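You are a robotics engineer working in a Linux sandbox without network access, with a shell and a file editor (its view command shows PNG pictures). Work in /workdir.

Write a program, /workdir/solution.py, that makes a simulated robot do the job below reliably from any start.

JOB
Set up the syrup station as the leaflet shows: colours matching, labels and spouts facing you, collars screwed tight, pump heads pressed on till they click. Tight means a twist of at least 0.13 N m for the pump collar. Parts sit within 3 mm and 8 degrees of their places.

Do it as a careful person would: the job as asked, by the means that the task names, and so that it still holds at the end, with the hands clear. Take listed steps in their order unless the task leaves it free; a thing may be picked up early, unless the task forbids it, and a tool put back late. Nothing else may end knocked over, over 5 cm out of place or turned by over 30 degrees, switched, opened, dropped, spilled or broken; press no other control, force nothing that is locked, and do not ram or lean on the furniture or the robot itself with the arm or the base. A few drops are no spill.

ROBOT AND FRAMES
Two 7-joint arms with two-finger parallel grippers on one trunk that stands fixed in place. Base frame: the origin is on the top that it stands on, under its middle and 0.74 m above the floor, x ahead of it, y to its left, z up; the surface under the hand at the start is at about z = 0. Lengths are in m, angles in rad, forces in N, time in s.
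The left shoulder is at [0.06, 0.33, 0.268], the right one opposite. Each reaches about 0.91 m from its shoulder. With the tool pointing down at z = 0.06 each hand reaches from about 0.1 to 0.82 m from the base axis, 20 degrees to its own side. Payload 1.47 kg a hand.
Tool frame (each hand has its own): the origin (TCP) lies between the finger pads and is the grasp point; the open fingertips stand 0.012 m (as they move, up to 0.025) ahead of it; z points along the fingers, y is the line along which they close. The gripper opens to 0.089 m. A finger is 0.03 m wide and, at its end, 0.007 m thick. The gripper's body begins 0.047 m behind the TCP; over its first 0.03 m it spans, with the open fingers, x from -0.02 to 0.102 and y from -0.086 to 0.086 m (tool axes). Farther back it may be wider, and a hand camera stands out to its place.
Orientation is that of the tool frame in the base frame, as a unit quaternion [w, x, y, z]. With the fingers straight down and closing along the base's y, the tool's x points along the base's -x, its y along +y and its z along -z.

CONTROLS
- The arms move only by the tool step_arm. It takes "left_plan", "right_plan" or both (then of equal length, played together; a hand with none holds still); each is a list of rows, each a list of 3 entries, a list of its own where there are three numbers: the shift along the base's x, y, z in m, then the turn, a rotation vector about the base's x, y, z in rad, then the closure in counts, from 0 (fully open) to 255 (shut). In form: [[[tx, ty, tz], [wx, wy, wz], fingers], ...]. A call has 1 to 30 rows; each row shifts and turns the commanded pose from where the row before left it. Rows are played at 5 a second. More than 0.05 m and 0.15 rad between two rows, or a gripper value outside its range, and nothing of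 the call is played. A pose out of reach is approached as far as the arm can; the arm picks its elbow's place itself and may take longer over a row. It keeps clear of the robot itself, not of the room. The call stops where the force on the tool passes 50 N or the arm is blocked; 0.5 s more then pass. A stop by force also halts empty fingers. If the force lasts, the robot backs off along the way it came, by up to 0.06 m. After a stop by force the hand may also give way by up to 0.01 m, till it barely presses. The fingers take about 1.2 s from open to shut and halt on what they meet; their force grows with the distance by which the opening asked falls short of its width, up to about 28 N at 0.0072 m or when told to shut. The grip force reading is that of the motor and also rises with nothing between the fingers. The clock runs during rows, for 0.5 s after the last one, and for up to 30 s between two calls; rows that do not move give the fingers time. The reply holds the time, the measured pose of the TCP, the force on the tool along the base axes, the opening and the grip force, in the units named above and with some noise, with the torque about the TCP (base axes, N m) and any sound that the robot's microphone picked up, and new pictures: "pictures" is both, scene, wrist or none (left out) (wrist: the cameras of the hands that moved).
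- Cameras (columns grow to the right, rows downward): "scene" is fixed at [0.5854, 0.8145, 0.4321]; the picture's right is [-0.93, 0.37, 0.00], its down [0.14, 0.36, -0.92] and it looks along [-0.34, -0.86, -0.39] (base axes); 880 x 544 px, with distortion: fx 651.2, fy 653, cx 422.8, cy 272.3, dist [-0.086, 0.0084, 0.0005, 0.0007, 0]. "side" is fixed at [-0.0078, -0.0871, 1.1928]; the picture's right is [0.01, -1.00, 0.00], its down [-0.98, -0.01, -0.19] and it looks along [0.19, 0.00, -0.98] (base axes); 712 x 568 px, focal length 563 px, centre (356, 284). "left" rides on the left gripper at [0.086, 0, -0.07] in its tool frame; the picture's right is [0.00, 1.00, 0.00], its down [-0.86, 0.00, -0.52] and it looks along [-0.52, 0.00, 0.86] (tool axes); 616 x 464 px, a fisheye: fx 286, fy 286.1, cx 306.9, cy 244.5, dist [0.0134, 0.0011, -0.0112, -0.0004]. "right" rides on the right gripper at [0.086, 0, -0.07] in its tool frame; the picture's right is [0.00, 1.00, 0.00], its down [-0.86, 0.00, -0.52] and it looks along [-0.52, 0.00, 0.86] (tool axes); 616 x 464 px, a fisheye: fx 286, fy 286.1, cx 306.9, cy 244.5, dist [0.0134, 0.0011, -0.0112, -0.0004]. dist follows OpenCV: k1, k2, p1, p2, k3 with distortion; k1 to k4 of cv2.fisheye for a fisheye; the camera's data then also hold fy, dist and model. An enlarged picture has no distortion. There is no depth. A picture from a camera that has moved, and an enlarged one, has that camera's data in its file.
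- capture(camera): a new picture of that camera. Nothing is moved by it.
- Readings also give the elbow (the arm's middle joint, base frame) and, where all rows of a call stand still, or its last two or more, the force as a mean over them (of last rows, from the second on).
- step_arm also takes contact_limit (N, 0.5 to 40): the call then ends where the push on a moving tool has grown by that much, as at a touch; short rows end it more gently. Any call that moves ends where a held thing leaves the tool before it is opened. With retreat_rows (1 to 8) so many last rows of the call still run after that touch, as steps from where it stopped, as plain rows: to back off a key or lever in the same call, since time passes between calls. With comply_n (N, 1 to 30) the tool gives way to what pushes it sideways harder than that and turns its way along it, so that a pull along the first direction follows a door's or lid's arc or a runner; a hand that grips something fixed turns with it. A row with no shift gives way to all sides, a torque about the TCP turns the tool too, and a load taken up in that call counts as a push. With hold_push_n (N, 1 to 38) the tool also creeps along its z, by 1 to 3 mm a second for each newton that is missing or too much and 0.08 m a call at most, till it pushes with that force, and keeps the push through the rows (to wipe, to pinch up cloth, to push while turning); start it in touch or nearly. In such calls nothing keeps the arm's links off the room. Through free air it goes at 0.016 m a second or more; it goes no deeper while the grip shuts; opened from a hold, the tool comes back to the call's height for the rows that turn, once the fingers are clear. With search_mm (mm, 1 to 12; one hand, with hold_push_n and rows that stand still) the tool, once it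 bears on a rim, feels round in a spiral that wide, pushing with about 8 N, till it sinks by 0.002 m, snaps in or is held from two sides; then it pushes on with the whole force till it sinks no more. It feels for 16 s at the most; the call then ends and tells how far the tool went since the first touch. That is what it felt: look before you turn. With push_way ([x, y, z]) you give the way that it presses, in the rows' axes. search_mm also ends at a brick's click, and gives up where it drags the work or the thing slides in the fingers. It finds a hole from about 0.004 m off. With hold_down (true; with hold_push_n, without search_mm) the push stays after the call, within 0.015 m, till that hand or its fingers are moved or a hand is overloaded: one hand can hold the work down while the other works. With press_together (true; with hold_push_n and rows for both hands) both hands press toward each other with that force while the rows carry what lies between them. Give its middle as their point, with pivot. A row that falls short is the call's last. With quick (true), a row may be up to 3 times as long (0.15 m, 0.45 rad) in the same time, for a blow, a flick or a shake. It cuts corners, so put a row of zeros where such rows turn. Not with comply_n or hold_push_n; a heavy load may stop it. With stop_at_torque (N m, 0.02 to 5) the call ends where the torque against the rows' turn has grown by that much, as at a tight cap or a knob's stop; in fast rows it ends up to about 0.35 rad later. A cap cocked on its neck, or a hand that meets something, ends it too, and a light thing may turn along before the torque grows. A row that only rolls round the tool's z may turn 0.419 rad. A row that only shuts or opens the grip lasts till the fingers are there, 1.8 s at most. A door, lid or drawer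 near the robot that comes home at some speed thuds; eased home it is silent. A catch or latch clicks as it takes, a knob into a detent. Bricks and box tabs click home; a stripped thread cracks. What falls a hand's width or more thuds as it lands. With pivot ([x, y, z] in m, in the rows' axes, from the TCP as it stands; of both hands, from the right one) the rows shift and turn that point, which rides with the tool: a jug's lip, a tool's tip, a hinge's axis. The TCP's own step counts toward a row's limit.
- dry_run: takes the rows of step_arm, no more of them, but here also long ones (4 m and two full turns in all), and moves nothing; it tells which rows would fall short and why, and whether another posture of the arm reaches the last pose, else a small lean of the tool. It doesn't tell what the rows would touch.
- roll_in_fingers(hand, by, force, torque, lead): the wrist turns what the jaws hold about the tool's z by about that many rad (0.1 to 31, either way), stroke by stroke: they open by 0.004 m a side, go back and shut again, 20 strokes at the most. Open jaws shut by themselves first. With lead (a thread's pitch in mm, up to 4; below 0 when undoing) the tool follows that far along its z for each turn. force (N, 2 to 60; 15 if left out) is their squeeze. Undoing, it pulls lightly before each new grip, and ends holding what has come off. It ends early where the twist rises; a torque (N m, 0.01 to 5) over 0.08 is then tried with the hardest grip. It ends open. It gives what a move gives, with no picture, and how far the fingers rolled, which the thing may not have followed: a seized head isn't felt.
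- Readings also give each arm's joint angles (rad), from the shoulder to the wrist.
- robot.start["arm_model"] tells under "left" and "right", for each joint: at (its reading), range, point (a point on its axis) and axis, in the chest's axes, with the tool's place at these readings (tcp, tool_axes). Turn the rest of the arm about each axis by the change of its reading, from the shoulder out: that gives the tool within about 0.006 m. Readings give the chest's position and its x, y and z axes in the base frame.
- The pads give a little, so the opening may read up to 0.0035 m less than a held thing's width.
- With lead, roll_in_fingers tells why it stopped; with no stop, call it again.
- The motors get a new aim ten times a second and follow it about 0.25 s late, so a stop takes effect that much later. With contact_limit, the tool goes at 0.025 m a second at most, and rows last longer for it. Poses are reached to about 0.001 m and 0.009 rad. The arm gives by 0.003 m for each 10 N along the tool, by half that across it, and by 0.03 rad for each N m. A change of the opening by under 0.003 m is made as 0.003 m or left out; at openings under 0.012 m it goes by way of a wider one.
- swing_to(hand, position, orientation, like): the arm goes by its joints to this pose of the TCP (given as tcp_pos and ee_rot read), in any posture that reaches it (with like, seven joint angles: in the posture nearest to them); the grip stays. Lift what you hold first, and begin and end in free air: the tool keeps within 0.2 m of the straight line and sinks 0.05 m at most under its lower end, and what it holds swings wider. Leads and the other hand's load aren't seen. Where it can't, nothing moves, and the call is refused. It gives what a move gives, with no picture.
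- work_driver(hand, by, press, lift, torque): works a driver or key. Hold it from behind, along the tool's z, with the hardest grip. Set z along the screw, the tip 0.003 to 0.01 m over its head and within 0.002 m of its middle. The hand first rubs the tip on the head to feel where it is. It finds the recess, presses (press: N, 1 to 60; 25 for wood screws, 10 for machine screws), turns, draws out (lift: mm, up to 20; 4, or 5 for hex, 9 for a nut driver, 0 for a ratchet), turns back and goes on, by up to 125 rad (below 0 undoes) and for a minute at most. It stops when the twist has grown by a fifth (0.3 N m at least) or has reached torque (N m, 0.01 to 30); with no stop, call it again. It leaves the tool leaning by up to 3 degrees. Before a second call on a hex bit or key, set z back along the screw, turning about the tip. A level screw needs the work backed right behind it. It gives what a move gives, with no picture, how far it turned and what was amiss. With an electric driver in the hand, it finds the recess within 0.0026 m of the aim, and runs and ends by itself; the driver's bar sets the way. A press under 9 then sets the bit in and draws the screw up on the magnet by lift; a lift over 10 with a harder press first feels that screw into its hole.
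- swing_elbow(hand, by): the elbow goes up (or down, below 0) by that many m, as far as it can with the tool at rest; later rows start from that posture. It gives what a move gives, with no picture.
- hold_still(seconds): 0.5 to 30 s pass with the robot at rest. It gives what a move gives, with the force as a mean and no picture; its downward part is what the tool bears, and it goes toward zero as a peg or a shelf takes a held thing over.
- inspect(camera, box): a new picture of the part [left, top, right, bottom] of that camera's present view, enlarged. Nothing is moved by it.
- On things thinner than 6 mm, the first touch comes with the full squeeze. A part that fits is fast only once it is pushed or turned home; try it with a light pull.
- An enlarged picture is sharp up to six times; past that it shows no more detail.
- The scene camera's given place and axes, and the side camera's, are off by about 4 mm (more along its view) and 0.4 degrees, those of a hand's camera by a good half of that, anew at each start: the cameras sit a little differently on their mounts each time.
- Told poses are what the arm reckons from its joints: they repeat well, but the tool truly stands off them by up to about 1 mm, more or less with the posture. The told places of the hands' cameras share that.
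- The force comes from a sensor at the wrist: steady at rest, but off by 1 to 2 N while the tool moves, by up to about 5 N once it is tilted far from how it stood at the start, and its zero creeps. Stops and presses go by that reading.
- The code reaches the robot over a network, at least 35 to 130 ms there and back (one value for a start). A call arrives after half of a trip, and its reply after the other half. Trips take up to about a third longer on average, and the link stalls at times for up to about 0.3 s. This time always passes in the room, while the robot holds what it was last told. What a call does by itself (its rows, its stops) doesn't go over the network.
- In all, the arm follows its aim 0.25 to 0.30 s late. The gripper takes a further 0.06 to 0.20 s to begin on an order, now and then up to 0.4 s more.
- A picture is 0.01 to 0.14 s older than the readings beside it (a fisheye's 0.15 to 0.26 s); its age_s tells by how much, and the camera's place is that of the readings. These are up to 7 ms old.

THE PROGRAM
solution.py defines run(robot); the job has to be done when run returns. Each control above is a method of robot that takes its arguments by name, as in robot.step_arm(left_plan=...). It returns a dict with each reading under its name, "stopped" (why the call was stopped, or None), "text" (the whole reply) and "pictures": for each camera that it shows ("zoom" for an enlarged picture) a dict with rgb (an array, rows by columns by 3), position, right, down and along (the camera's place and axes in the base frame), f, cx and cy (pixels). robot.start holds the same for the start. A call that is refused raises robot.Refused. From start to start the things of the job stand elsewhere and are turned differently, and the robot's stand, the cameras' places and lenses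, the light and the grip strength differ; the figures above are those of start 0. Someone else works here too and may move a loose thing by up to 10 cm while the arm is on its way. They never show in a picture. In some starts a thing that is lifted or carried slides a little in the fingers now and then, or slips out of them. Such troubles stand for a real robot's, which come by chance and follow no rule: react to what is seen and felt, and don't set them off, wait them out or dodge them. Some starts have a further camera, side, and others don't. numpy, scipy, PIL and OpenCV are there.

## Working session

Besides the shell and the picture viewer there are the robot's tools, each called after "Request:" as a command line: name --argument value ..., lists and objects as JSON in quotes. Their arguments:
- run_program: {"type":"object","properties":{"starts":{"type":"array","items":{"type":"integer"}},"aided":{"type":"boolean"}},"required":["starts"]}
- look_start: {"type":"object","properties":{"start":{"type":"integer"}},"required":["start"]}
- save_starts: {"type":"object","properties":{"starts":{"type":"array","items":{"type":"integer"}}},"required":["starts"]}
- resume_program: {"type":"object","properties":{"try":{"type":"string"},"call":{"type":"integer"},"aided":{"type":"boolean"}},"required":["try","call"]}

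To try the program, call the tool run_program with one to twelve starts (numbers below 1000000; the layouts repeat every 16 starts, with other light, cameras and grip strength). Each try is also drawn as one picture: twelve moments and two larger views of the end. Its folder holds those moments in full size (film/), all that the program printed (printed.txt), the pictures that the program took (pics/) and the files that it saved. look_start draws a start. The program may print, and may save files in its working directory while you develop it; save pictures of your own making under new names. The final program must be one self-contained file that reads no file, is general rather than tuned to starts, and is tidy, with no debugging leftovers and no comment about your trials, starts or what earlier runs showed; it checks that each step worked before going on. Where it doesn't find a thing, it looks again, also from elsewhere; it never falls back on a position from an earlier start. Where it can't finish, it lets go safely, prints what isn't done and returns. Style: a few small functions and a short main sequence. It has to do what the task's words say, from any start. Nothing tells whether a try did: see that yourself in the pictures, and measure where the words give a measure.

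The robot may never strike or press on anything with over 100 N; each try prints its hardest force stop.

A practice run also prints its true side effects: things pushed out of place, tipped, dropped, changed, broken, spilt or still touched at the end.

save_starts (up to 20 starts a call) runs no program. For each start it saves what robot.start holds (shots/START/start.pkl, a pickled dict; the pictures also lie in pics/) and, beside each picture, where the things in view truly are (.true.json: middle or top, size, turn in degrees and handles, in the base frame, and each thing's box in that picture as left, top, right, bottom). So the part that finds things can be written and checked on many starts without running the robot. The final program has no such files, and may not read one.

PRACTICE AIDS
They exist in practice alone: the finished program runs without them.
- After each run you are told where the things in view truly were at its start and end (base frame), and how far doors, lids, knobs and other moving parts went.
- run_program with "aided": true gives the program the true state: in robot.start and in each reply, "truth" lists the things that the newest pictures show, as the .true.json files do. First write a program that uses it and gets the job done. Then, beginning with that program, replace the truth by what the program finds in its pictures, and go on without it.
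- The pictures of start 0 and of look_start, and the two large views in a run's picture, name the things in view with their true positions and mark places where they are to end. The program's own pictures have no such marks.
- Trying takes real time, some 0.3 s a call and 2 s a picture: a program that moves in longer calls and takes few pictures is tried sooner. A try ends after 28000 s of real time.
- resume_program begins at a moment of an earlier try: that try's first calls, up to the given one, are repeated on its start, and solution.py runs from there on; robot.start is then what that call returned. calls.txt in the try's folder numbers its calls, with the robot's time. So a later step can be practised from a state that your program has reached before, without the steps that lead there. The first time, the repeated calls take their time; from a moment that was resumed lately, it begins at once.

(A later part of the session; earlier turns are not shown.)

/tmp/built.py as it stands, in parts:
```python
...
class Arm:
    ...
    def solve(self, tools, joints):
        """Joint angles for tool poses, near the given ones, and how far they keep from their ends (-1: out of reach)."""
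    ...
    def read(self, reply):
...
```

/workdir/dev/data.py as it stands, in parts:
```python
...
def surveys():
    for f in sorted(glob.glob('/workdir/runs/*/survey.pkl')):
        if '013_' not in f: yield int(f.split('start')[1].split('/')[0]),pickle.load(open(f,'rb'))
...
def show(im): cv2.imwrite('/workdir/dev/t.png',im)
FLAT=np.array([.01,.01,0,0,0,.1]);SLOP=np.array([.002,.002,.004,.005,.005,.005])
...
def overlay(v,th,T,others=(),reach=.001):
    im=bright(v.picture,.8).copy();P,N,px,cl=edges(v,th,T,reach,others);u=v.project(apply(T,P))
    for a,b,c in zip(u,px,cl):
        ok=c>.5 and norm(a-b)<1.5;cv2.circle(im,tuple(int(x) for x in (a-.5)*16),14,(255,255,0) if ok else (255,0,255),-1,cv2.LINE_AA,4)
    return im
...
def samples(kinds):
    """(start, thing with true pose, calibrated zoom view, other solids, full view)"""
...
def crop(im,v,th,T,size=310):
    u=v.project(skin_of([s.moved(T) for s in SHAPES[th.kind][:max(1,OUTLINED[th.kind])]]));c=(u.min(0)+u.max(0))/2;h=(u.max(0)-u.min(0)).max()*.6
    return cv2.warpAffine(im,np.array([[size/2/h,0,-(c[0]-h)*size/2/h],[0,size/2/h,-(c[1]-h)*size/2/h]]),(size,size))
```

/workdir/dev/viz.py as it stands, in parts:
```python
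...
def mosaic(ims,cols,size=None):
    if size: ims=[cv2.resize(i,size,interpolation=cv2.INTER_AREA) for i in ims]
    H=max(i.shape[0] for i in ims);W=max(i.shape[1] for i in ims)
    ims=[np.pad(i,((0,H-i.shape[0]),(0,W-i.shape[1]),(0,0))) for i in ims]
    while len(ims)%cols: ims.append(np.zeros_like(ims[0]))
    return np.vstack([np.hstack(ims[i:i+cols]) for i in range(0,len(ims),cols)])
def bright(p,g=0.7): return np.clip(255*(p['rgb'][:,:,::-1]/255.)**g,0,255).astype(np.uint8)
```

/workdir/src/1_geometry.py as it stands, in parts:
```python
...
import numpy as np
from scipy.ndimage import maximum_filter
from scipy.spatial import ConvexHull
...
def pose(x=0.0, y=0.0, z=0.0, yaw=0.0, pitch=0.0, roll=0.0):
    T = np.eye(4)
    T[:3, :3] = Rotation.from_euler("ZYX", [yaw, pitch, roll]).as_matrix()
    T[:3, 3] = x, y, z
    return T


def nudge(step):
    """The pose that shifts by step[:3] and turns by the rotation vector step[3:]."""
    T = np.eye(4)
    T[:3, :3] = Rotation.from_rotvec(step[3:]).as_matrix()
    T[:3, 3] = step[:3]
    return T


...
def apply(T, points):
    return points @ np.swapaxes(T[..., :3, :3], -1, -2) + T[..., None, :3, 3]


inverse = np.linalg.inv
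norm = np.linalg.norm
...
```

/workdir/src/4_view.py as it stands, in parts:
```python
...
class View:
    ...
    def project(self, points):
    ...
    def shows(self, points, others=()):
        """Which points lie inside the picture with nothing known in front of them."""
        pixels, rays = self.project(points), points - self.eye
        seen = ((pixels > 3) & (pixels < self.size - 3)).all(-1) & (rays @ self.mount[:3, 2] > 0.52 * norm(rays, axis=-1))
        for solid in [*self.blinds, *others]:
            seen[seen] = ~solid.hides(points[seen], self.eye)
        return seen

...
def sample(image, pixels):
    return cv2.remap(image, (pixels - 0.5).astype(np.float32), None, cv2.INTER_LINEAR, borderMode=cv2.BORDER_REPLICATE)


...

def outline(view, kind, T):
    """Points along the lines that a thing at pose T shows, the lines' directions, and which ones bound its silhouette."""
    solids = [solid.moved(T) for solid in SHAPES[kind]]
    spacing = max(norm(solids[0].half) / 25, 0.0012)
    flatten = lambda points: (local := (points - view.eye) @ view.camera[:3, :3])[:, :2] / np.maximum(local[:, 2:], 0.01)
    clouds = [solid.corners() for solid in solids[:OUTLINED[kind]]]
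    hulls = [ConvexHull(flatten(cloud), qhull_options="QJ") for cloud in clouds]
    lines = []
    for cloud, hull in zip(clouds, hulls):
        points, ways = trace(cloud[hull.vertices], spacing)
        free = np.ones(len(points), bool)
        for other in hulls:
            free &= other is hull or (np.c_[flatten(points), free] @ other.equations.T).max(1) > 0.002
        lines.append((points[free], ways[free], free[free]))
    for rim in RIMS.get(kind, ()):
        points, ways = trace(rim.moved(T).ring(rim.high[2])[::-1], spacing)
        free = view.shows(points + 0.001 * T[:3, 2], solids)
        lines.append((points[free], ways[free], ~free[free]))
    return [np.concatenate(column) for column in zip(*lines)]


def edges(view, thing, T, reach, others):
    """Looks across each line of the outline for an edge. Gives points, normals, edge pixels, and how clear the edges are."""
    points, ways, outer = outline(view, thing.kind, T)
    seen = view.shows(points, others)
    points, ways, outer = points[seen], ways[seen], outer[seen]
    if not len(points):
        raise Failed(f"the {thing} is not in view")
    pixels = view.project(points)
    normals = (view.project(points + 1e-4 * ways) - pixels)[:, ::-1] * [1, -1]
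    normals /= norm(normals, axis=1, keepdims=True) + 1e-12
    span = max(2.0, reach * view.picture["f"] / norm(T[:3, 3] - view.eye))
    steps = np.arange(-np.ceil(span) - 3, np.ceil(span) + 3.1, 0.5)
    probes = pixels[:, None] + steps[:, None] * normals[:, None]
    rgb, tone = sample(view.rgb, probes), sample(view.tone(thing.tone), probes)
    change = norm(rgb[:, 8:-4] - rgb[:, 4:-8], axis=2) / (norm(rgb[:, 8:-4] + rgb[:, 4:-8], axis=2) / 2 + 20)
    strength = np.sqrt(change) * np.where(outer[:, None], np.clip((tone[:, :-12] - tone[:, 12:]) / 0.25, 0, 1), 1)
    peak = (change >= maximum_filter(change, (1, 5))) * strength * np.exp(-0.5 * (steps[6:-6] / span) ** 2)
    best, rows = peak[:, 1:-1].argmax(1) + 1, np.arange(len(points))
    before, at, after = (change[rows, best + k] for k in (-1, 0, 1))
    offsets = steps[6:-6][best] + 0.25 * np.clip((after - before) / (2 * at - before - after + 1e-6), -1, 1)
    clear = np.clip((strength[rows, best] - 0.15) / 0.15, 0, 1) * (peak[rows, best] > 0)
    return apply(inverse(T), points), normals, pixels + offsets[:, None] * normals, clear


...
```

```bash
cd /workdir; cat dev/data.py dev/t_fit.py dev/fake.py dev/t_survey.py dev/build.sh dev/common.py dev/viz.py
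```

```text
import sys;sys.path.insert(0,'/workdir/dev')
from fake import *
from viz import mosaic,bright,plane,cv2
g=module();globals().update({k:v for k,v in g.items() if not k.startswith('__')})
np.set_printoptions(precision=3,suppress=True,linewidth=200)
KIND={'syrup rack':'rack','pump stand':'stand','leaflet':'leaflet','drip pan':'pan','drip grate':'grate','syrup pump':'pump','pump collar':'collar','pump head':'head'}
def true_pose(t):
    k=KIND.get(t['name'],'bottle');T=pose(*t['centre'][:2],t['foot_top_z'][0],np.radians(t['yaw']+90))
    if k=='head': T=T@pose(0.0225)
    if k=='pump': T=T@pose(z=0.088)
    return k,T
def surveys():
    for f in sorted(glob.glob('/workdir/runs/*/survey.pkl')):
        if '013_' not in f: yield int(f.split('start')[1].split('/')[0]),pickle.load(open(f,'rb'))
def scene_of(n,d):
    F=Fake(g,n);F.start=d['start'];return Scene(F)
def view_of(S,rec,pic=None):
    for a,q,T in zip(S.arms,rec['joints'],rec['tools']): a.joints,a.tool=q,T
    a=[a for a in S.arms if a.side==rec['side']][0];a.width=rec['width'];pic=pic or rec['pic']
    return View(pic,camera_pose(pic),S.blinds(a))
def show(im): cv2.imwrite('/workdir/dev/t.png',im)
FLAT=np.array([.01,.01,0,0,0,.1]);SLOP=np.array([.002,.002,.004,.005,.005,.005])
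def zview(S,rec,pic,fix=np.eye(4)):
    v=view_of(S,rec,pic);M=camera_pose(rec['pic']);return View(pic,M@fix@inverse(M)@v.camera,v.blinds,M@fix)
def things_of(d):
    out=[]
    for t in d['truth']:
        k,T=true_pose(t);c={'gren':'red','mint':'green','lemo':'yellow'}.get(t['name'][6:10]) if k=='bottle' else 'red' if k=='head' else None
        th=Thing(k,c);th.pose=T;th.tilt=t['tilt'];out.append(th)
    return out
def overlay(v,th,T,others=(),reach=.001):
    im=bright(v.picture,.8).copy();P,N,px,cl=edges(v,th,T,reach,others);u=v.project(apply(T,P))
    for a,b,c in zip(u,px,cl):
        ok=c>.5 and norm(a-b)<1.5;cv2.circle(im,tuple(int(x) for x in (a-.5)*16),14,(255,255,0) if ok else (255,0,255),-1,cv2.LINE_AA,4)
    return im
def calib(S,d):
    ths=things_of(d);rack=[t for t in ths if t.kind=='rack'][0];oth=[s for t in ths if t is not rack for s in t.solids()];out={}
    for side in('left','right'):
        vs=[zview(S,r,r['zooms'][0][2]) for r in d['log'] if r['side']==side and r['tag']=='cal' and r['zooms']]
        out[side]=fit(vs,rack,rack.pose,FLAT,oth,slop=SLOP)+(vs,)
    return out,rack,oth
def samples(kinds):
    """(start, thing with true pose, calibrated zoom view, other solids, full view)"""
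    for n,d in surveys():
        S=scene_of(n,d);f=f'/tmp/cal{n}.pkl'
        try: fix=pickle.load(open(f,'rb'))
        except: fix={k:v[2] for k,v in calib(S,d)[0].items()};pickle.dump(fix,open(f,'wb'))
        ths=things_of(d)
        for r in d['log']:
            for k,T,z in r['zooms']:
                if k not in kinds: continue
                th=min([t for t in ths if t.kind==k],key=lambda t:norm(t.pose[:3,3]-T[:3,3]));v=zview(S,r,z,fix[r['side']])
                if k=='head':
                    u=v.project(apply(th.pose,np.array([[[0,0,.02]]])));th.tone=th.colour=max(COLOURS,key=lambda c:sample(v.tone(c),u)[0,0])
                    if th.tilt: th.pose=th.pose@pose(z=.027,roll=np.pi)
                yield n,th,v,[s for t in ths if t is not th and t.kind!='stand' for s in t.solids()],zview(S,r,r['pic'],fix[r['side']])
def crop(im,v,th,T,size=310):
    u=v.project(skin_of([s.moved(T) for s in SHAPES[th.kind][:max(1,OUTLINED[th.kind])]]));c=(u.min(0)+u.max(0))/2;h=(u.max(0)-u.min(0)).max()*.6
    return cv2.warpAffine(im,np.array([[size/2/h,0,-(c[0]-h)*size/2/h],[0,size/2/h,-(c[1]-h)*size/2/h]]),(size,size))
from data import *
kinds=sys.argv[1].split(',');R={};ims={}
for n,th,v,oth,_ in samples(kinds):
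    T0=th.pose@pose(*np.random.uniform(-.003,.003,2),0,np.random.uniform(-.04,.04))
    T,q,_=fit([v],th,T0,FLAT,oth);e=(T-th.pose)[:2,3]*1e3;a=np.degrees(heading(inverse(th.pose)@T))
    R.setdefault(th.kind,[]).append([*e,norm(e),abs(a),q]);ims.setdefault(th.kind,[]).append((q,crop(overlay(v,th,T,oth),v,th,T)))
out=[]
for k,r in R.items():
    r=np.array(r);print(k,len(r),'err',np.percentile(r[:,2],[50,90,100]),'yaw',np.percentile(r[:,3],[50,90,100]),'share',np.percentile(r[:,4],[0,10,50]))
    s=sorted(ims[k],key=lambda x:x[0]);m=int(sys.argv[2]);out+=[s[i][1] for i in (np.linspace(0,1,m)**2*(len(s)-1)).round().astype(int)]
show(mosaic(out,6))
"""Kinematic stand-in for the robot, for testing planning logic offline."""
import sys,glob,pickle,numpy as np
sys.path.insert(0,'/workdir/dev')
from common import load
from scipy.spatial.transform import Rotation
def module(*extra):
    g={};src=''.join(open(f).read() for f in sorted(glob.glob('/workdir/src/[0-9]*.py'))+list(extra))
    open('/tmp/built.py','w').write(src)
    exec(compile(src,'/tmp/built.py','exec'),g);return g
class Fake:
    class Refused(Exception): pass
    def __init__(s,g,n,things=None):
        s.g=g;st,th=load(n%16);s.things=things or th;s.start=dict(st,truth=s.things)
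        s.arms={k:g['Arm'](s,k) for k in('left','right')};s.q={k:a.joints.copy() for k,a in s.arms.items()};s.w={'left':.0888,'right':.0888};s.calls=0;s.path=0
    def reply(s,**k):
        r=dict(stopped=None,text='',truth=s.things,pictures={},time=0.);s.calls+=1
        for n,a in s.arms.items():
            T=a.forward(s.q[n][None])[0][0]
            r[n+'_tcp_pos']=T[:3,3];r[n+'_ee_rot']=np.roll(Rotation.from_matrix(T[:3,:3]).as_quat(),1);r[n+'_joint angles']=s.q[n].copy();r[n+'_gripper_width']=s.w[n];r[n+'_contact_force']=[0,0,0]
        return dict(r,**k)
    def hold_still(s,seconds): return s.reply()
    def swing_to(s,hand,position,orientation,like):
        s.path+=np.abs(np.array(like)-s.q[hand]).max();s.q[hand]=np.array(like);return s.reply()
    def dry_run(s,**k): return dict(text='every row is in reach')
    def step_arm(s,**k):
        for n,a in s.arms.items():
            if n+'_plan' not in k: continue
            T=a.forward(s.q[n][None])[0][0]
            for d,w,c in k[n+'_plan']:
                T[:3,3]+=d;T[:3,:3]=Rotation.from_rotvec(w).as_matrix()@T[:3,:3];s.w[n]=.0888*(1-c/255)
            s.q[n]=a.solve(T[None],s.q[n][None])[0][0]
        return s.reply()
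    def capture(s,camera):
        if camera not in s.arms: return s.reply()
        a=s.arms[camera];C=a.forward(s.q[camera][None])[0][0]@a.mount
        return s.reply(pictures={camera:dict(a.lens,right=C[:3,0],down=C[:3,1],along=C[:3,2],position=C[:3,3])})
    def inspect(s,camera,box): return s.reply(pictures={'zoom':{}})
import pickle,time
KIND={'syrup rack':'rack','pump stand':'stand','leaflet':'leaflet','drip pan':'pan','drip grate':'grate','syrup pump':'pump','pump collar':'collar','pump head':'head'}
def true_pose(t):
    k=KIND.get(t['name'],'bottle');T=pose(*t['centre'][:2],t['foot_top_z'][0],np.radians(t['yaw']+90))
    if k=='head': T=T@pose(0.0225)
    if k=='pump': T=T@pose(z=0.088)
    return k,T
def run(robot):
    S=Scene(robot);truth={};log=[]
    def note(r):
        for t in r.get('truth',[]): truth[(t['name'],tuple(np.round(t['centre'],2)))]=t
    def sync():
        for th in S.things: th.pose=None
        for t in truth.values():
            k,T=true_pose(t)
            free=[th for th in S.things if th.kind==k and th.pose is None]
            if free: free[0].pose=T
    note(robot.start);sync()
    if S.rack.pose is None:
        for a in S.arms: note(robot.capture(camera=a.side))
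        note(robot.capture(camera='scene'));sync()
        if S.rack.pose is None:
            ps=np.mean([th.pose[:3,3] for th in S.things if th.kind=='pump'],0);S.rack.pose=pose(ps[0]-0.01,ps[1]+0.3);print('guess rack')
    rack=S.rack.pose
    zoomed={}
    def shoot(a,tag,only=None):
        a.settle();r=robot.capture(camera=a.side);note(r);sync()
        if S.rack.pose is None: S.rack.pose=rack
        p=r['pictures'][a.side];v=View(p,a.tool@a.mount,S.blinds(a))
        rec=dict(tag=tag,side=a.side,pic=p,tool=a.tool,joints=[b.joints for b in S.arms],tools=[b.tool for b in S.arms],width=a.width,zooms=[])
        for th in S.things:
            if th.pose is None or th.kind=='leaflet' or (only and th.kind not in only): continue
            sk=skin_of(th.solids());key=(th.kind,tuple(th.pose[:2,3].round(2)))
            if not only and zoomed.get(key,0)>=(1 if th.kind in('pump','stand','rack') else 2): continue
            if v.shows(sk,S.solids([th,S.stand,S.rack])).mean()<0.85 or norm(th.middle()-v.eye)>0.62: continue
            u=v.project(sk);c=(u.min(0)+u.max(0))/2;h=max((u.max(0)-u.min(0)).max()*0.55+8,40)
            b=np.clip(np.r_[c-h,c+h],0,np.tile(v.size,2))
            z=robot.inspect(camera=a.side,box=[int(x) for x in b])['pictures']['zoom'];zoomed[key]=zoomed.get(key,0)+1
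            rec['zooms'].append((th.kind,th.pose,z))
        log.append(rec);return v
    cells=apply(rack,np.array([(u,w,0.02) for u in np.arange(-0.5,0.33,0.04) for w in np.arange(-0.68,0.69,0.04)]))
    cells=cells[gap(cells,MAST+COLUMNS)>0.015];weight=np.ones(len(cells))
    def cover(v): return v.shows(cells,[s for th in S.things if th.kind in('bottle','stand','leaflet') for s in th.solids()])&(norm(cells-v.eye,axis=1)<0.6)
    for a in S.arms:
        t0=time.process_time()
        park(S,S.other(a))
        J,T=viewpoints(S,a);trunk=MAST+COLUMNS
        sk=apply(S.rack.pose,np.array([(u,w,0.04) for u in(-.08,0,.08) for w in(-.14,0,.14)]))
        views=[View(a.lens,t@a.mount,trunk+[s.moved(t) for s in hand_solids(OPEN)[:-2]]) for t in T]
        good=np.array([v.shows(sk).mean()-norm(v.eye-S.rack.middle()) for v in views])
        yaws=np.array([heading(t) for t in T])
        for i in range(3):
            k=good.argmax();good=good-0.5*np.maximum(np.cos(yaws-yaws[k])+0.3,0)
            travel(S,a,J[k]);v=shoot(a,'cal',('rack',));weight[cover(v)]*=0.3
        C=np.array([cover(v) for v in views]);mine=(cells[:,1]*np.sign(SHOULDERS[a.side][1])>-0.1)
        for i in range(4):
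            k=(C@(weight*mine)).argmax()
            travel(S,a,J[k]);v=shoot(a,'survey');weight[cover(v)]*=0.15
    print('unseen',(weight==1).mean(),'things',len(truth),'zoomed',len(zoomed))
    pickle.dump(dict(log=log,truth=list(truth.values()),start=robot.start),open('survey.pkl','wb'))
#!/bin/sh
cd /workdir && cat src/[0-9]*.py "$@" > solution.py && python -c "import ast;ast.parse(open('solution.py').read())" && wc -l solution.py
import pickle, json, glob, numpy as np, cv2
def load(s):
    st=pickle.load(open(f'/workdir/shots/{s}/start.pkl','rb'))
    th={}
    for f in glob.glob(f'/workdir/shots/{s}/pics/*.true.json'):
        for t in json.load(open(f))['things']:
            th[(t['name'],tuple(t['centre']))]=t
    return st,list(th.values())
from lib0 import *
import glob
def L(f): return pickle.load(open(f,'rb'))
def plane(p,o,ux,uy,w,h,res,grid=0.01,gain=1.0,label=True):
    """resample picture on the plane o+a*ux+b*uy, a in w=(lo,hi), b in h=(lo,hi); b up"""
    a=np.arange(w[0],w[1],res);b=np.arange(h[1],h[0],-res)
    A,B=np.meshgrid(a,b)
    X=np.array(o)+A[...,None]*np.array(ux)+B[...,None]*np.array(uy)
    u=project(p,X).astype(np.float32)
    im=cv2.remap(p['rgb'][:,:,::-1],u[...,0],u[...,1],cv2.INTER_CUBIC)
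    im=np.clip(255*(im/255.*gain)**0.7,0,255).astype(np.uint8)
    if grid:
        for k in range(int(np.ceil(w[0]/grid)),int(w[1]/grid)+1):
            x=int(round((k*grid-w[0])/res));ov=im.copy();cv2.line(ov,(x,0),(x,im.shape[0]),(255,255,0),1);im=cv2.addWeighted(im,.75,ov,.25,0)
            cv2.putText(im,str(int(round(k*grid*1000))),(x+1,12),0,.36,(0,255,255),1)
        for k in range(int(np.ceil(h[0]/grid)),int(h[1]/grid)+1):
            y=int(round((h[1]-k*grid)/res));ov=im.copy();cv2.line(ov,(0,y),(im.shape[1],y),(255,255,0),1);im=cv2.addWeighted(im,.75,ov,.25,0)
            cv2.putText(im,str(int(round(k*grid*1000))),(0,y-1),0,.36,(0,255,255),1)
    return im
def facing(p,X):
    d=np.array(X)-p['position'];d[2]=0;d/=np.linalg.norm(d)
    return np.array([d[1],-d[0],0])
def mosaic(ims,cols,size=None):
    if size: ims=[cv2.resize(i,size,interpolation=cv2.INTER_AREA) for i in ims]
    H=max(i.shape[0] for i in ims);W=max(i.shape[1] for i in ims)
    ims=[np.pad(i,((0,H-i.shape[0]),(0,W-i.shape[1]),(0,0))) for i in ims]
    while len(ims)%cols: ims.append(np.zeros_like(ims[0]))
    return np.vstack([np.hstack(ims[i:i+cols]) for i in range(0,len(ims),cols)])
def bright(p,g=0.7): return np.clip(255*(p['rgb'][:,:,::-1]/255.)**g,0,255).astype(np.uint8)
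```

View /workdir/start0/pics/000_scene.png

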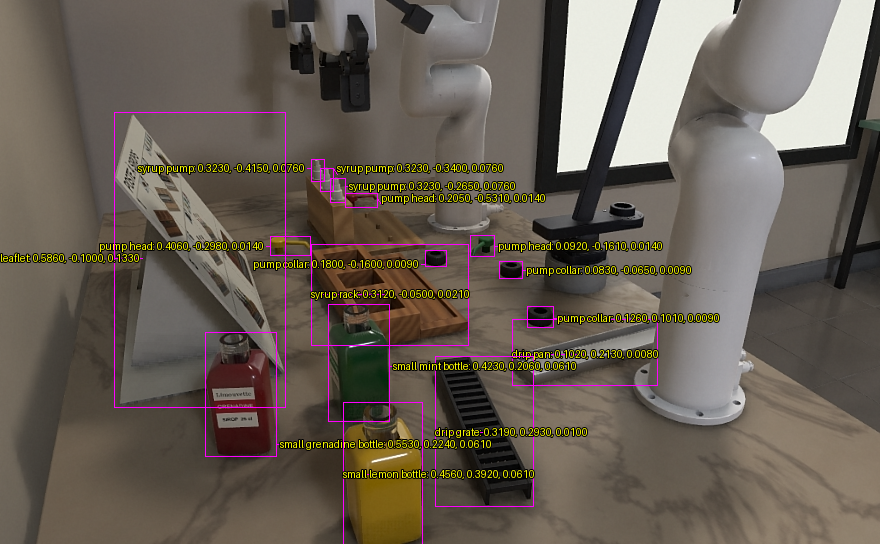

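View /workdir/start0/pics/000_side.png

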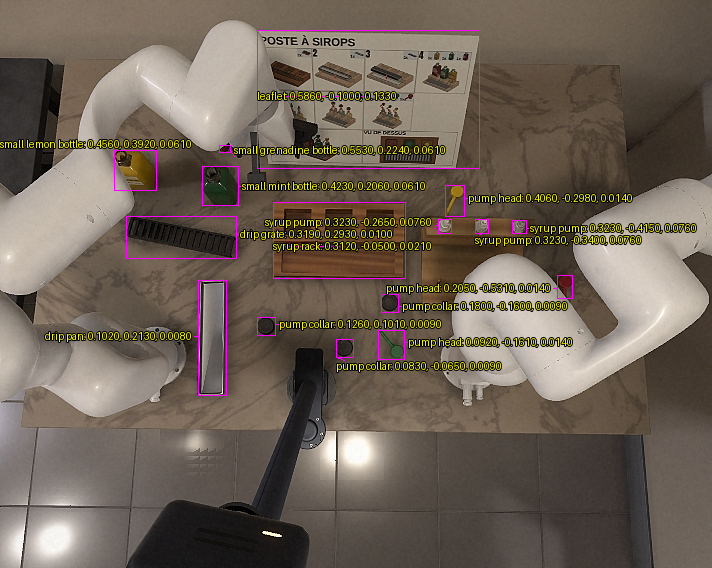

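```bash
cd /workdir/dev; cat > t_sheet.py <<'E'
from data import *
out=[]
for n,d in surveys():
    L=d['log'];out+=[bright(L[i]['pic'],.8) for i in (3,11)]
show(cv2.resize(mosaic(out,4),None,fx=.75,fy=.75,interpolation=cv2.INTER_AREA))
E
python t_sheet.py
```

```text
(no output)
```

View /workdir/dev/t.png

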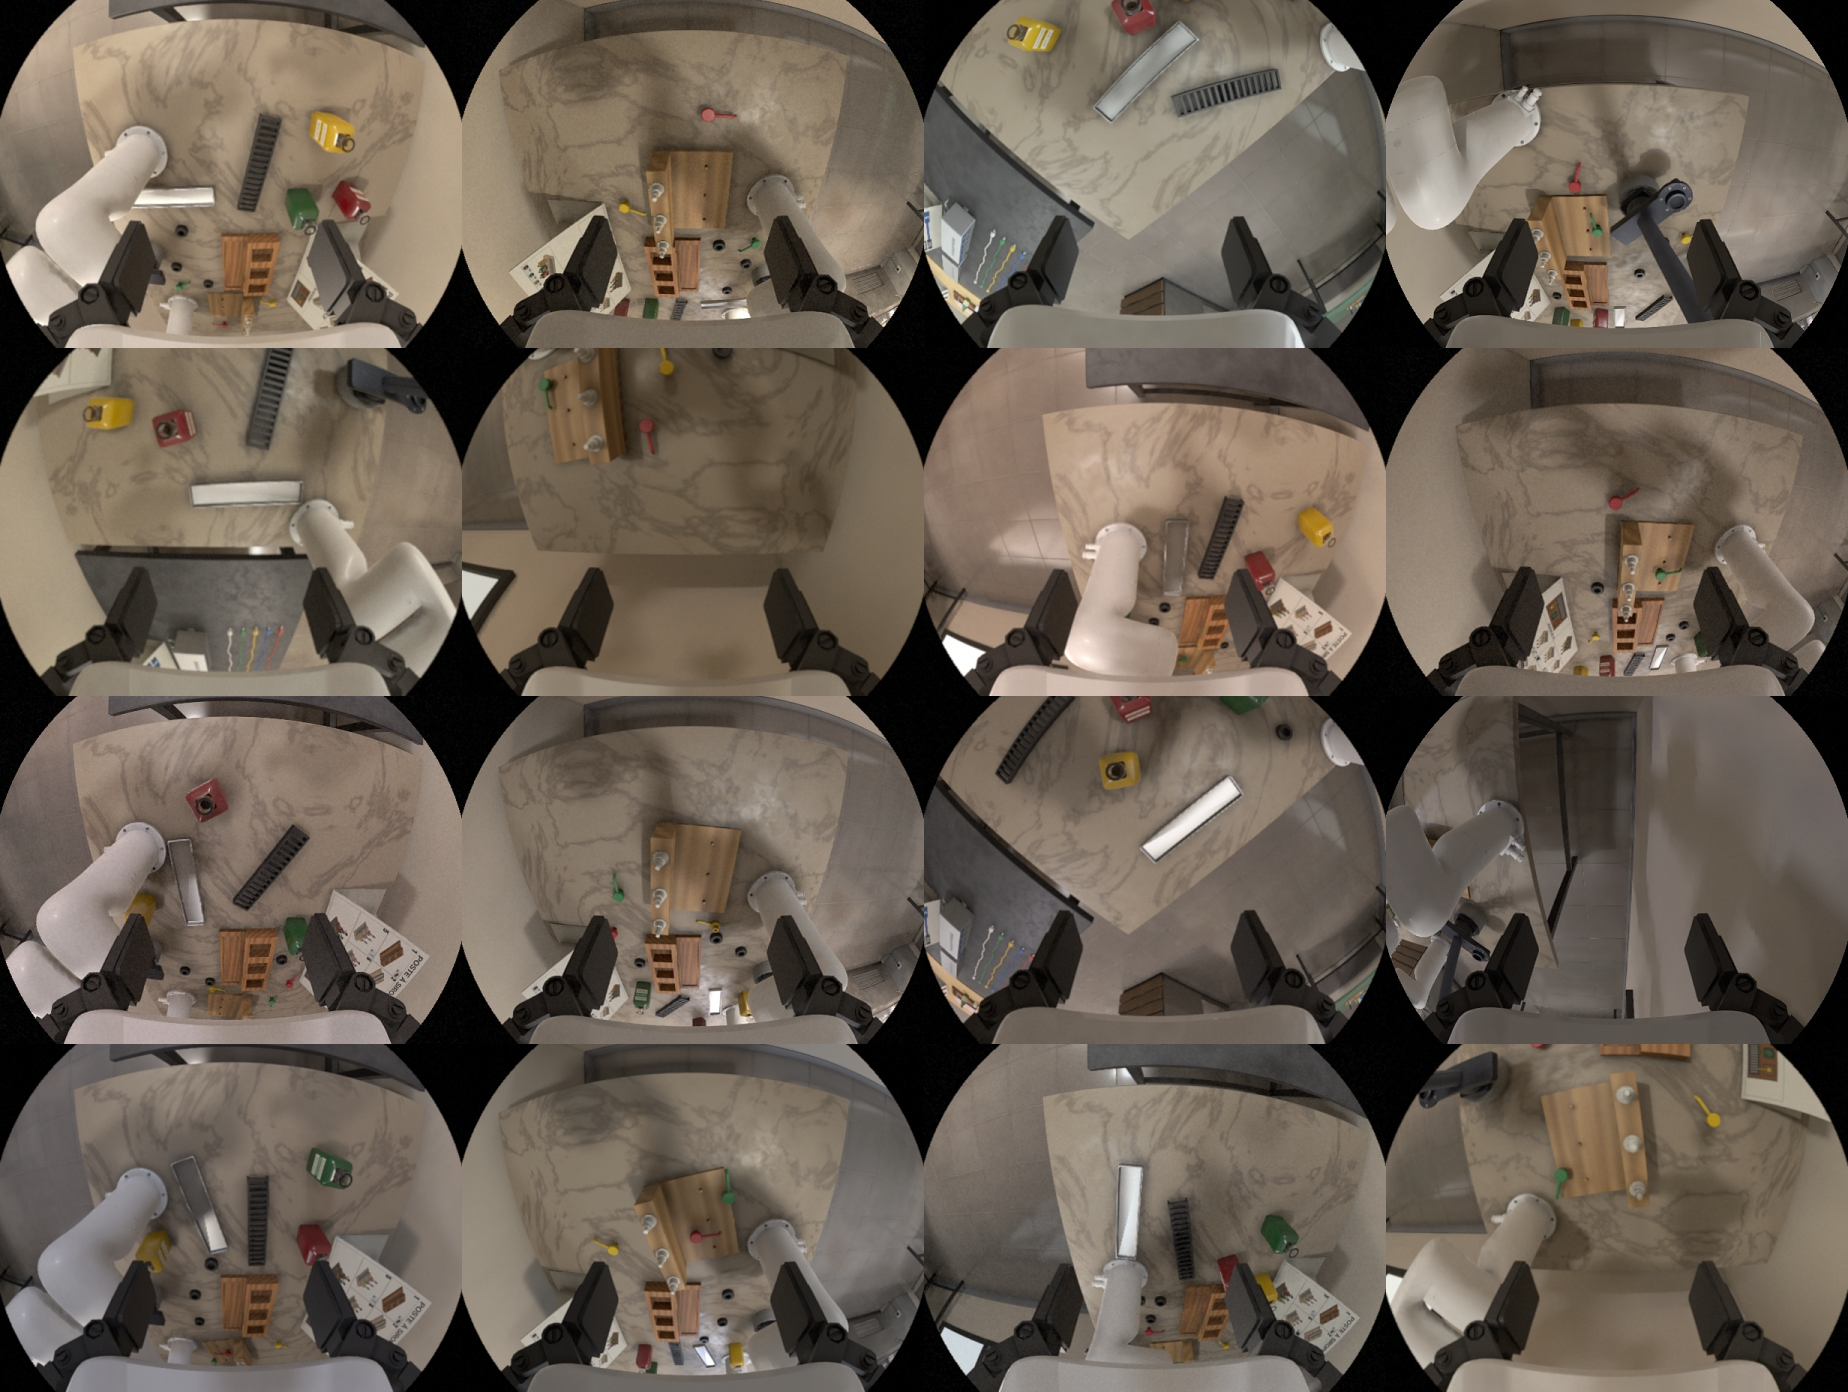

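```bash
cd /workdir; python - <<'E'
s=open('src/4_view.py').read()
i=s.index('def edges(')
s=s[:i]+'''def edge_strength(view, tone, pixels, normals, outer, span):
    """How clear an edge lies at each half pixel across the outline; a silhouette's edge has the tone on its inner side."""
    probes = pixels[:, None] + np.arange(-span - 3, span + 3.1, 0.5)[:, None] * normals[:, None]
    rgb, tone = sample(view.rgb, probes), sample(view.tone(tone), probes)
    change = norm(rgb[:, 8:-4] - rgb[:, 4:-8], axis=2) / (norm(rgb[:, 8:-4] + rgb[:, 4:-8], axis=2) / 2 + 20)
    return np.sqrt(change) * np.where(outer[:, None], np.clip((tone[:, :-12] - tone[:, 12:]) / 0.25, 0, 1), 1)


def search(strength, slopes, scale):
    """The step that brings the most points onto edges, by rounds of ever closer random guesses."""
    random, middle = np.random.default_rng(0), strength.shape[1] // 2
    steps = np.zeros((1, len(slopes)))
    for size in np.geomspace(1, 0.04, 6):
        steps = random.choice(steps, 1500) + scale * size * random.normal(size=(1500, len(slopes)))
        blurred = gaussian_filter(np.clip(strength - 0.15, 0, 0.25), (0, 1 + size * middle / 12))
        score = blurred[np.arange(len(blurred)), np.clip(middle + 2 * steps @ slopes, 0, 2 * middle).round().astype(int)].mean(1)
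        steps = steps[np.argsort(0.01 * (steps ** 2).sum(1) - score / (score.max() + 1e-9))[:30]]
    return steps[0]


def nearest_edges(strength):
    """The offset (pixels) of the edge that each point most likely belongs to, and how clear that edge is."""
    offsets, rows = (np.arange(strength.shape[1]) - strength.shape[1] // 2) / 2, np.arange(len(strength))
    peaks = (strength >= maximum_filter(strength, (1, 5))) * strength
    best = (peaks * np.exp(-(offsets / offsets[-1]) ** 2))[:, 1:-1].argmax(1) + 1
    before, at, after = (strength[rows, best + k] for k in (-1, 0, 1))
    shift = np.clip((after - before) / (2 * at - before - after + 1e-6), -1, 1) / 4
    return offsets[best] + shift, np.clip((peaks[rows, best] - 0.15) / 0.15, 0, 1)


def fit(views, thing, start, freedom, others=(), pivot=None, slop=np.zeros(6)):
    """Moves a thing from its start pose till its outline lies on the pictures' edges.

    freedom is the scatter of its pose along and about the pivot's axes, slop that of the camera on its mount.
    Gives the pose, the share of its outline in view that was found, and the correction of the mount.
    """
    pivot = pose(*start[:3, 3]) if pivot is None else pivot
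    scatter, state = np.r_[freedom, slop], np.zeros(12)
    near = max(1.0, 0.0007 * views[0].picture["f"] / norm(start[:3, 3] - views[0].eye))

    def posed(state, view):
        shift = view.mount @ inverse(nudge((state * scatter)[6:])) @ inverse(view.mount)
        return shift @ pivot @ nudge((state * scatter)[:6]) @ inverse(pivot) @ start

    def across(view):
        points, pixels, normals, outer = outline(view, thing.kind, posed(state, view), others)
        moved = np.array([view.project(apply(posed(state + 1e-3 * unit, view), points)) for unit in np.eye(12)])
        return pixels, normals, outer, ((moved - pixels) * normals).sum(2) / 1e-3

    for scale, tolerance in ((1, 0), (0.25, 0), (0, 1.5 * near), (0, near), (0, 0.7 * near)):
        lines = [across(view) for view in views]
        slopes = np.hstack([line[3] for line in lines])
        if slopes.shape[1] < 12:
            return start, 0.0, np.eye(4)
        span = np.ceil(3 * scale * norm(slopes, axis=0).max() + 2 * tolerance + 1)
        strength = np.vstack([edge_strength(view, thing.tone, *line[:3], span) for view, line in zip(views, lines) if len(line[0])])
        if scale:
            state += search(strength, slopes, scale)
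            continue
        (offsets, clear), step = nearest_edges(strength), np.zeros(12)
        for _ in range(4):
            weights = clear / (1 + ((offsets - step @ slopes) / tolerance) ** 2) ** 2 / tolerance ** 2 / 4
            step = np.linalg.solve(slopes * weights @ slopes.T + np.eye(12), slopes * weights @ offsets - state)
        state += step
    share = np.mean(clear * (np.abs(offsets - step @ slopes) < near))
    return pivot @ nudge((state * scatter)[:6]) @ inverse(pivot) @ start, share, nudge((state * scatter)[6:])
'''
s=s.replace('''def outline(view, kind, T):
    """Points along the lines that a thing at pose T shows, the lines' directions, and which ones bound its silhouette."""''','''def outline(view, kind, T, others):
    """Points on the lines that a thing at pose T shows, their pixels and normals, and which ones bound its silhouette."""''')
s=s.replace('''    return [np.concatenate(column) for column in zip(*lines)]
''','''    points, ways, outer = (np.concatenate(column) for column in zip(*lines))
    seen = view.shows(points, others)
    pixels = view.project(points[seen])
    normals = (view.project((points + 1e-4 * ways)[seen]) - pixels)[:, ::-1] * [1, -1]
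    return apply(inverse(T), points[seen]), pixels, normals / (norm(normals, axis=1, keepdims=True) + 1e-12), outer[seen]
''')
open('src/4_view.py','w').write(s)
s=open('src/1_geometry.py').read().replace('import maximum_filter','import gaussian_filter, maximum_filter');open('src/1_geometry.py','w').write(s)
s=open('dev/data.py').read()
a=s.index('def overlay');b=s.index('def calib')
s=s[:a]+'''def overlay(v,th,T,others=(),gamma=.8,r=14):
    im=bright(v.picture,gamma).copy();P,u,N,o=outline(v,th.kind,T,others)
    if not len(u): return im
    near=max(1.,.0007*v.picture['f']/norm(T[:3,3]-v.eye));off,cl=nearest_edges(edge_strength(v,th.tone,u,N,o,np.ceil(1.4*near+1)))
    for a,b,c in zip(u,off,cl):
        ok=c>.5 and abs(b)<near;cv2.circle(im,tuple(int(x) for x in (a-.5)*16),r,(255,255,0) if ok else (255,0,255),-1,cv2.LINE_AA,4)
    return im
'''+s[b:]
s=s.replace("FLAT=np.array([.01,.01,0,0,0,.1])","FLAT=np.array([.008,.008,0,0,0,.08])")
open('dev/data.py','w').write(s)
s=open('dev/t_fit.py').read().replace('np.random.uniform(-.003,.003,2),0,np.random.uniform(-.04,.04)','np.random.uniform(-.012,.012,2),0,np.random.uniform(-.12,.12)')
open('dev/t_fit.py','w').write(s)
E
cd dev; time python t_fit.py pan,grate,collar,head,bottle,pump,stand 3
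```

```text
grate 14 err [1.484 3.623 4.105] yaw [0.105 0.421 0.53 ] share [0.52  0.557 0.794]
collar 26 err [0.929 2.115 3.333] yaw [3.099 5.76  7.259] share [0.605 0.862 0.937]
bottle 34 err [ 2.126  4.311 11.419] yaw [2.042 5.256 6.513] share [0.209 0.332 0.506]
pan 13 err [ 1.267  4.094 12.197] yaw [0.232 0.425 0.6  ] share [0.574 0.598 0.773]
stand 5 err [1.153 1.711 1.861] yaw [0.063 0.124 0.14 ] share [0.762 0.77  0.801]
pump 24 err [4.267 6.123 6.956] yaw [3.327 6.049 6.71 ] share [0.474 0.501 0.554]
head 41 err [ 1.136  2.178 11.327] yaw [0.564 1.138 5.38 ] share [0.    0.762 0.86 ]
real	0m14.062s
user	0m26.127s
sys	0m1.479s
```

```bash
cd /workdir/dev; cat > t_big.py <<'E'
from data import *
kinds=sys.argv[1].split(',');m=int(sys.argv[2]);L={}
for n,th,v,oth,_ in samples(kinds): L.setdefault(th.kind,[]).append((norm(v.eye-th.pose[:3,3]),n,th,v,oth))
out=[]
for k,l in L.items():
    l.sort(key=lambda x:x[0])
    for d,n,th,v,oth in l[:m]:
        T,q,_=fit([v],th,th.pose,FLAT*float(sys.argv[3]),oth);print(k,n,round(d,2),q,(T-th.pose)[:2,3]*1e3)
        out.append(crop(overlay(v,th,T,oth,r=10),v,th,T,470))
show(mosaic(out,4))
E
python t_big.py bottle 12 0.05
```

```text
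bottle 19 0.43 0.23802844 [ 0.064 -0.185]
bottle 21 0.44 0.4363561 [ 0.221 -0.76 ]
bottle 17 0.44 0.64391685 [ 0.629 -1.387]
bottle 20 0.44 0.32587445 [-0.198 -0.153]
bottle 23 0.44 0.328379 [-0.089  0.161]
bottle 18 0.44 0.1292415 [ 0.269 -0.373]
bottle 23 0.45 0.14965798 [0.169 0.273]
bottle 16 0.45 0.3577926 [-0.201 -0.391]
bottle 16 0.47 0.32 [ 0.813 -0.257]
bottle 20 0.48 0.5750041 [ 0.3   -0.033]
bottle 23 0.48 0.275592 [ 0.228 -0.313]
bottle 16 0.48 0.23393376 [ 0.014 -0.022]
```

View /workdir/dev/t.png

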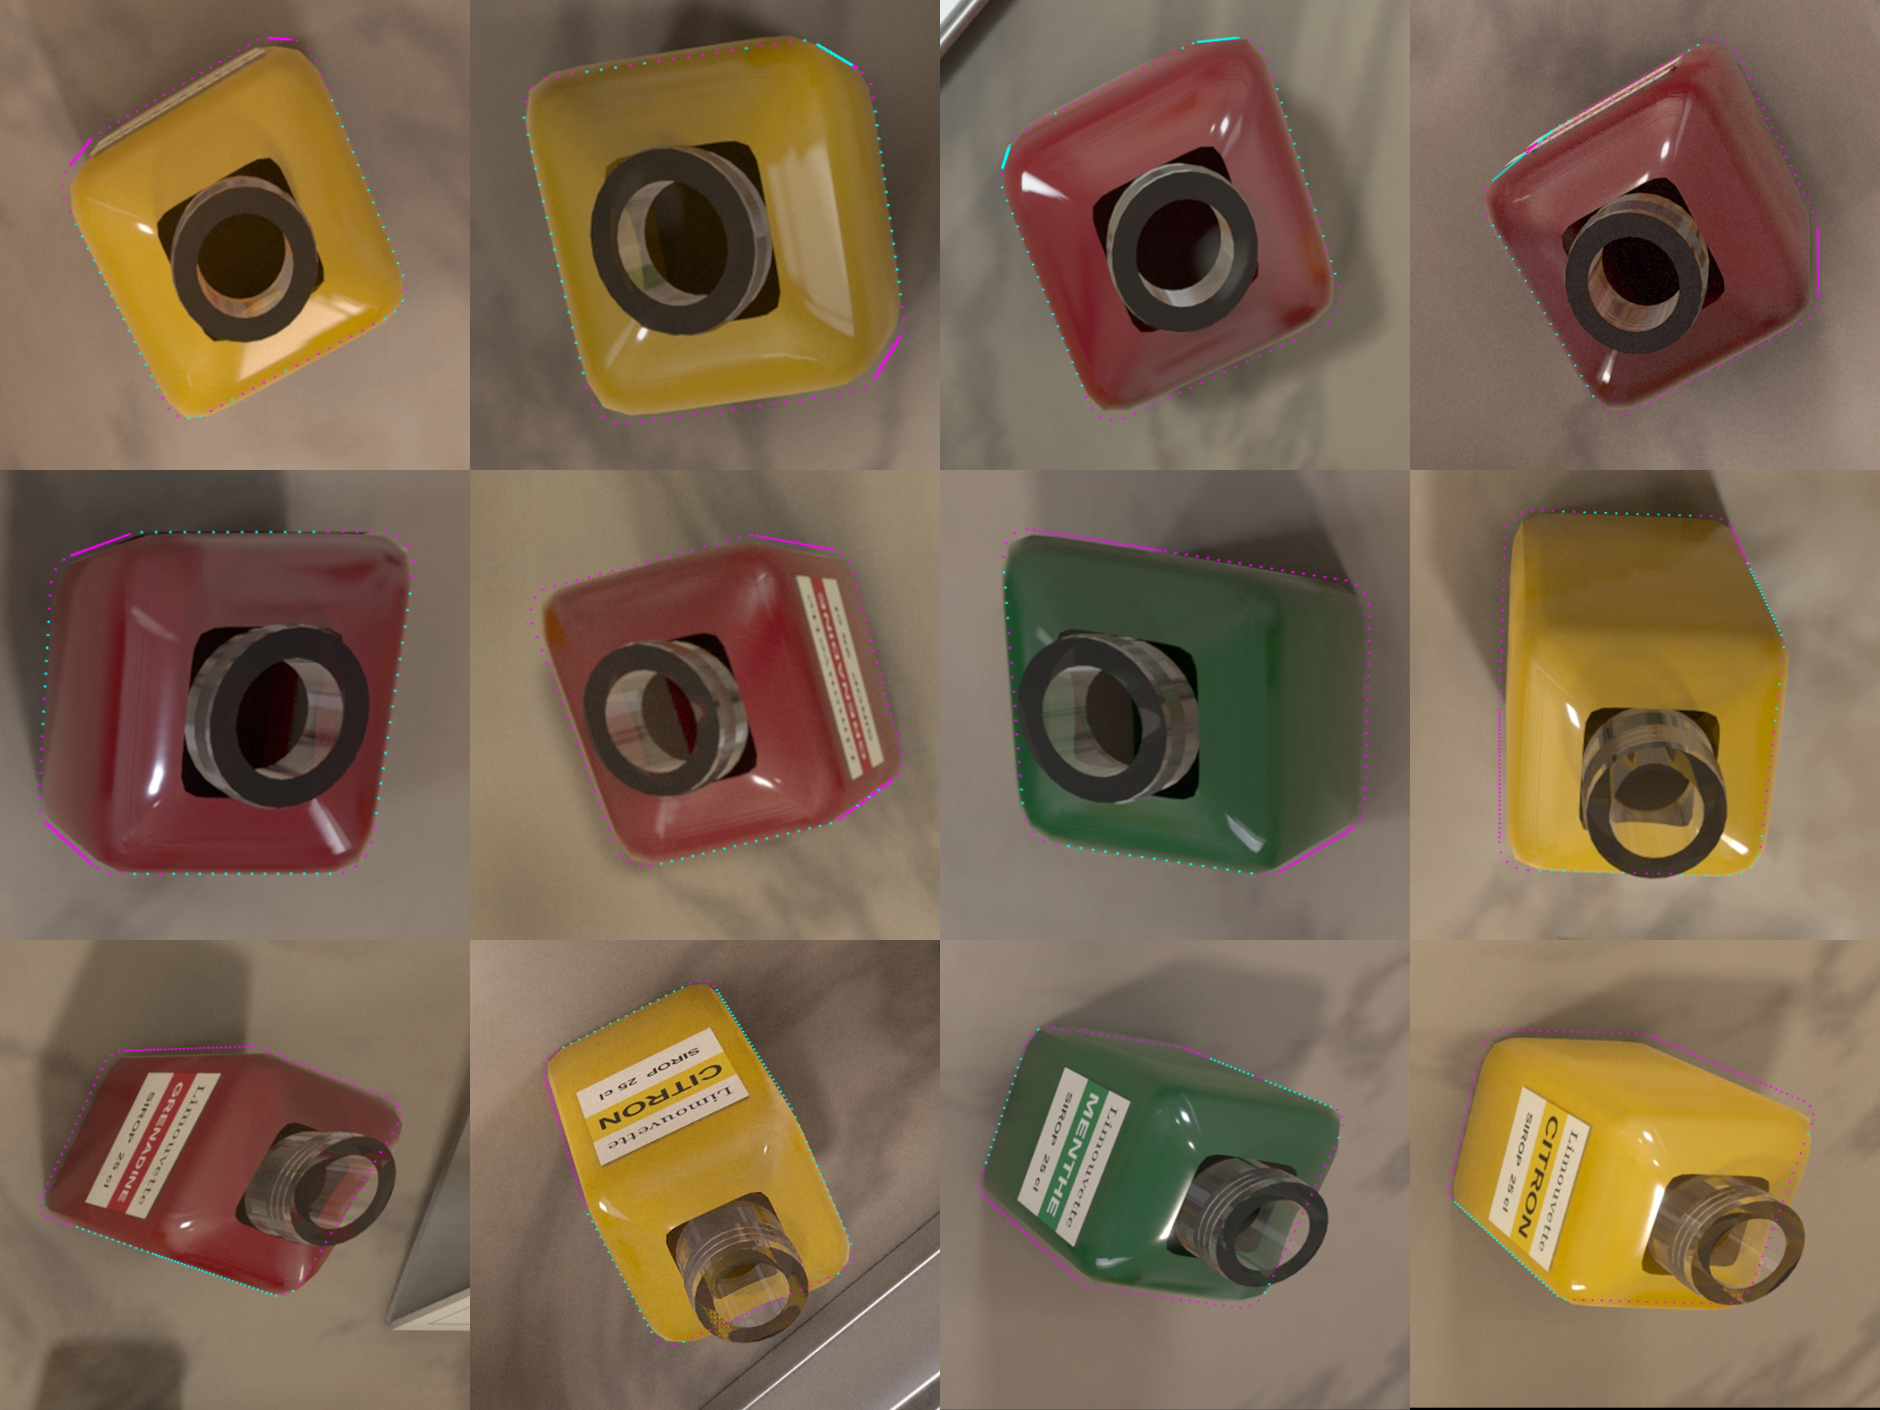

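```bash
cd /workdir/dev; cat > t_big2.py <<'E'
from data import *
L={}
for n,th,v,oth,_ in samples(['pan','grate','pump']): L.setdefault(th.kind,[]).append((norm(v.eye-th.pose[:3,3]),n,th,v,oth))
out=[]
for k,l in L.items():
    l.sort(key=lambda x:x[0])
    for d,n,th,v,oth in (l[0],l[3],l[6],l[9]):
        T,q,_=fit([v],th,th.pose,FLAT*.2,oth);print(k,n,round(d,2),q,(T-th.pose)[:2,3]*1e3)
        im=bright(v.picture,.8)
        if k=='pump': out.append(crop(overlay(v,th,T,oth,r=8),v,th,T,470));continue
        ends=v.project(apply(T,np.array([[0,.1,.01],[0,-.1,.01]])));c=ends[0];h=norm(ends[0]-ends[1])*.22;size=470
        big=cv2.warpAffine(im,np.array([[size/2/h,0,-(c[0]-.5-h)*size/2/h],[0,size/2/h,-(c[1]-.5-h)*size/2/h]]),(size,size),flags=cv2.INTER_CUBIC)
        P,u,N,o=outline(v,k,T,oth)
        for a in (u-c+h)*size/2/h: cv2.circle(big,tuple(int(x) for x in a*16),20,(255,0,255),-1,cv2.LINE_AA,4)
        out.append(big)
show(mosaic(out,4))
E
python t_big2.py
```

```text
grate 23 0.46 0.9228651 [-0.072  0.002]
grate 16 0.48 0.94823694 [ 0.237 -1.993]
grate 23 0.5 0.6456847 [0.323 0.093]
grate 19 0.52 0.9624817 [-0.856 -0.038]
pan 17 0.44 0.789916 [ 0.45  -0.376]
pan 21 0.46 0.66386557 [ 0.971 -3.741]
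pan 26 0.5 0.8655462 [-0.036  0.201]
pan 20 0.52 0.71428573 [-1.007 -0.364]
pump 18 0.33 1.0 [-0.763  0.77 ]
pump 21 0.34 0.7922078 [-0.426  0.19 ]
pump 23 0.42 0.76085466 [0.929 1.399]
pump 20 0.44 0.75749344 [-0.139  0.914]
```

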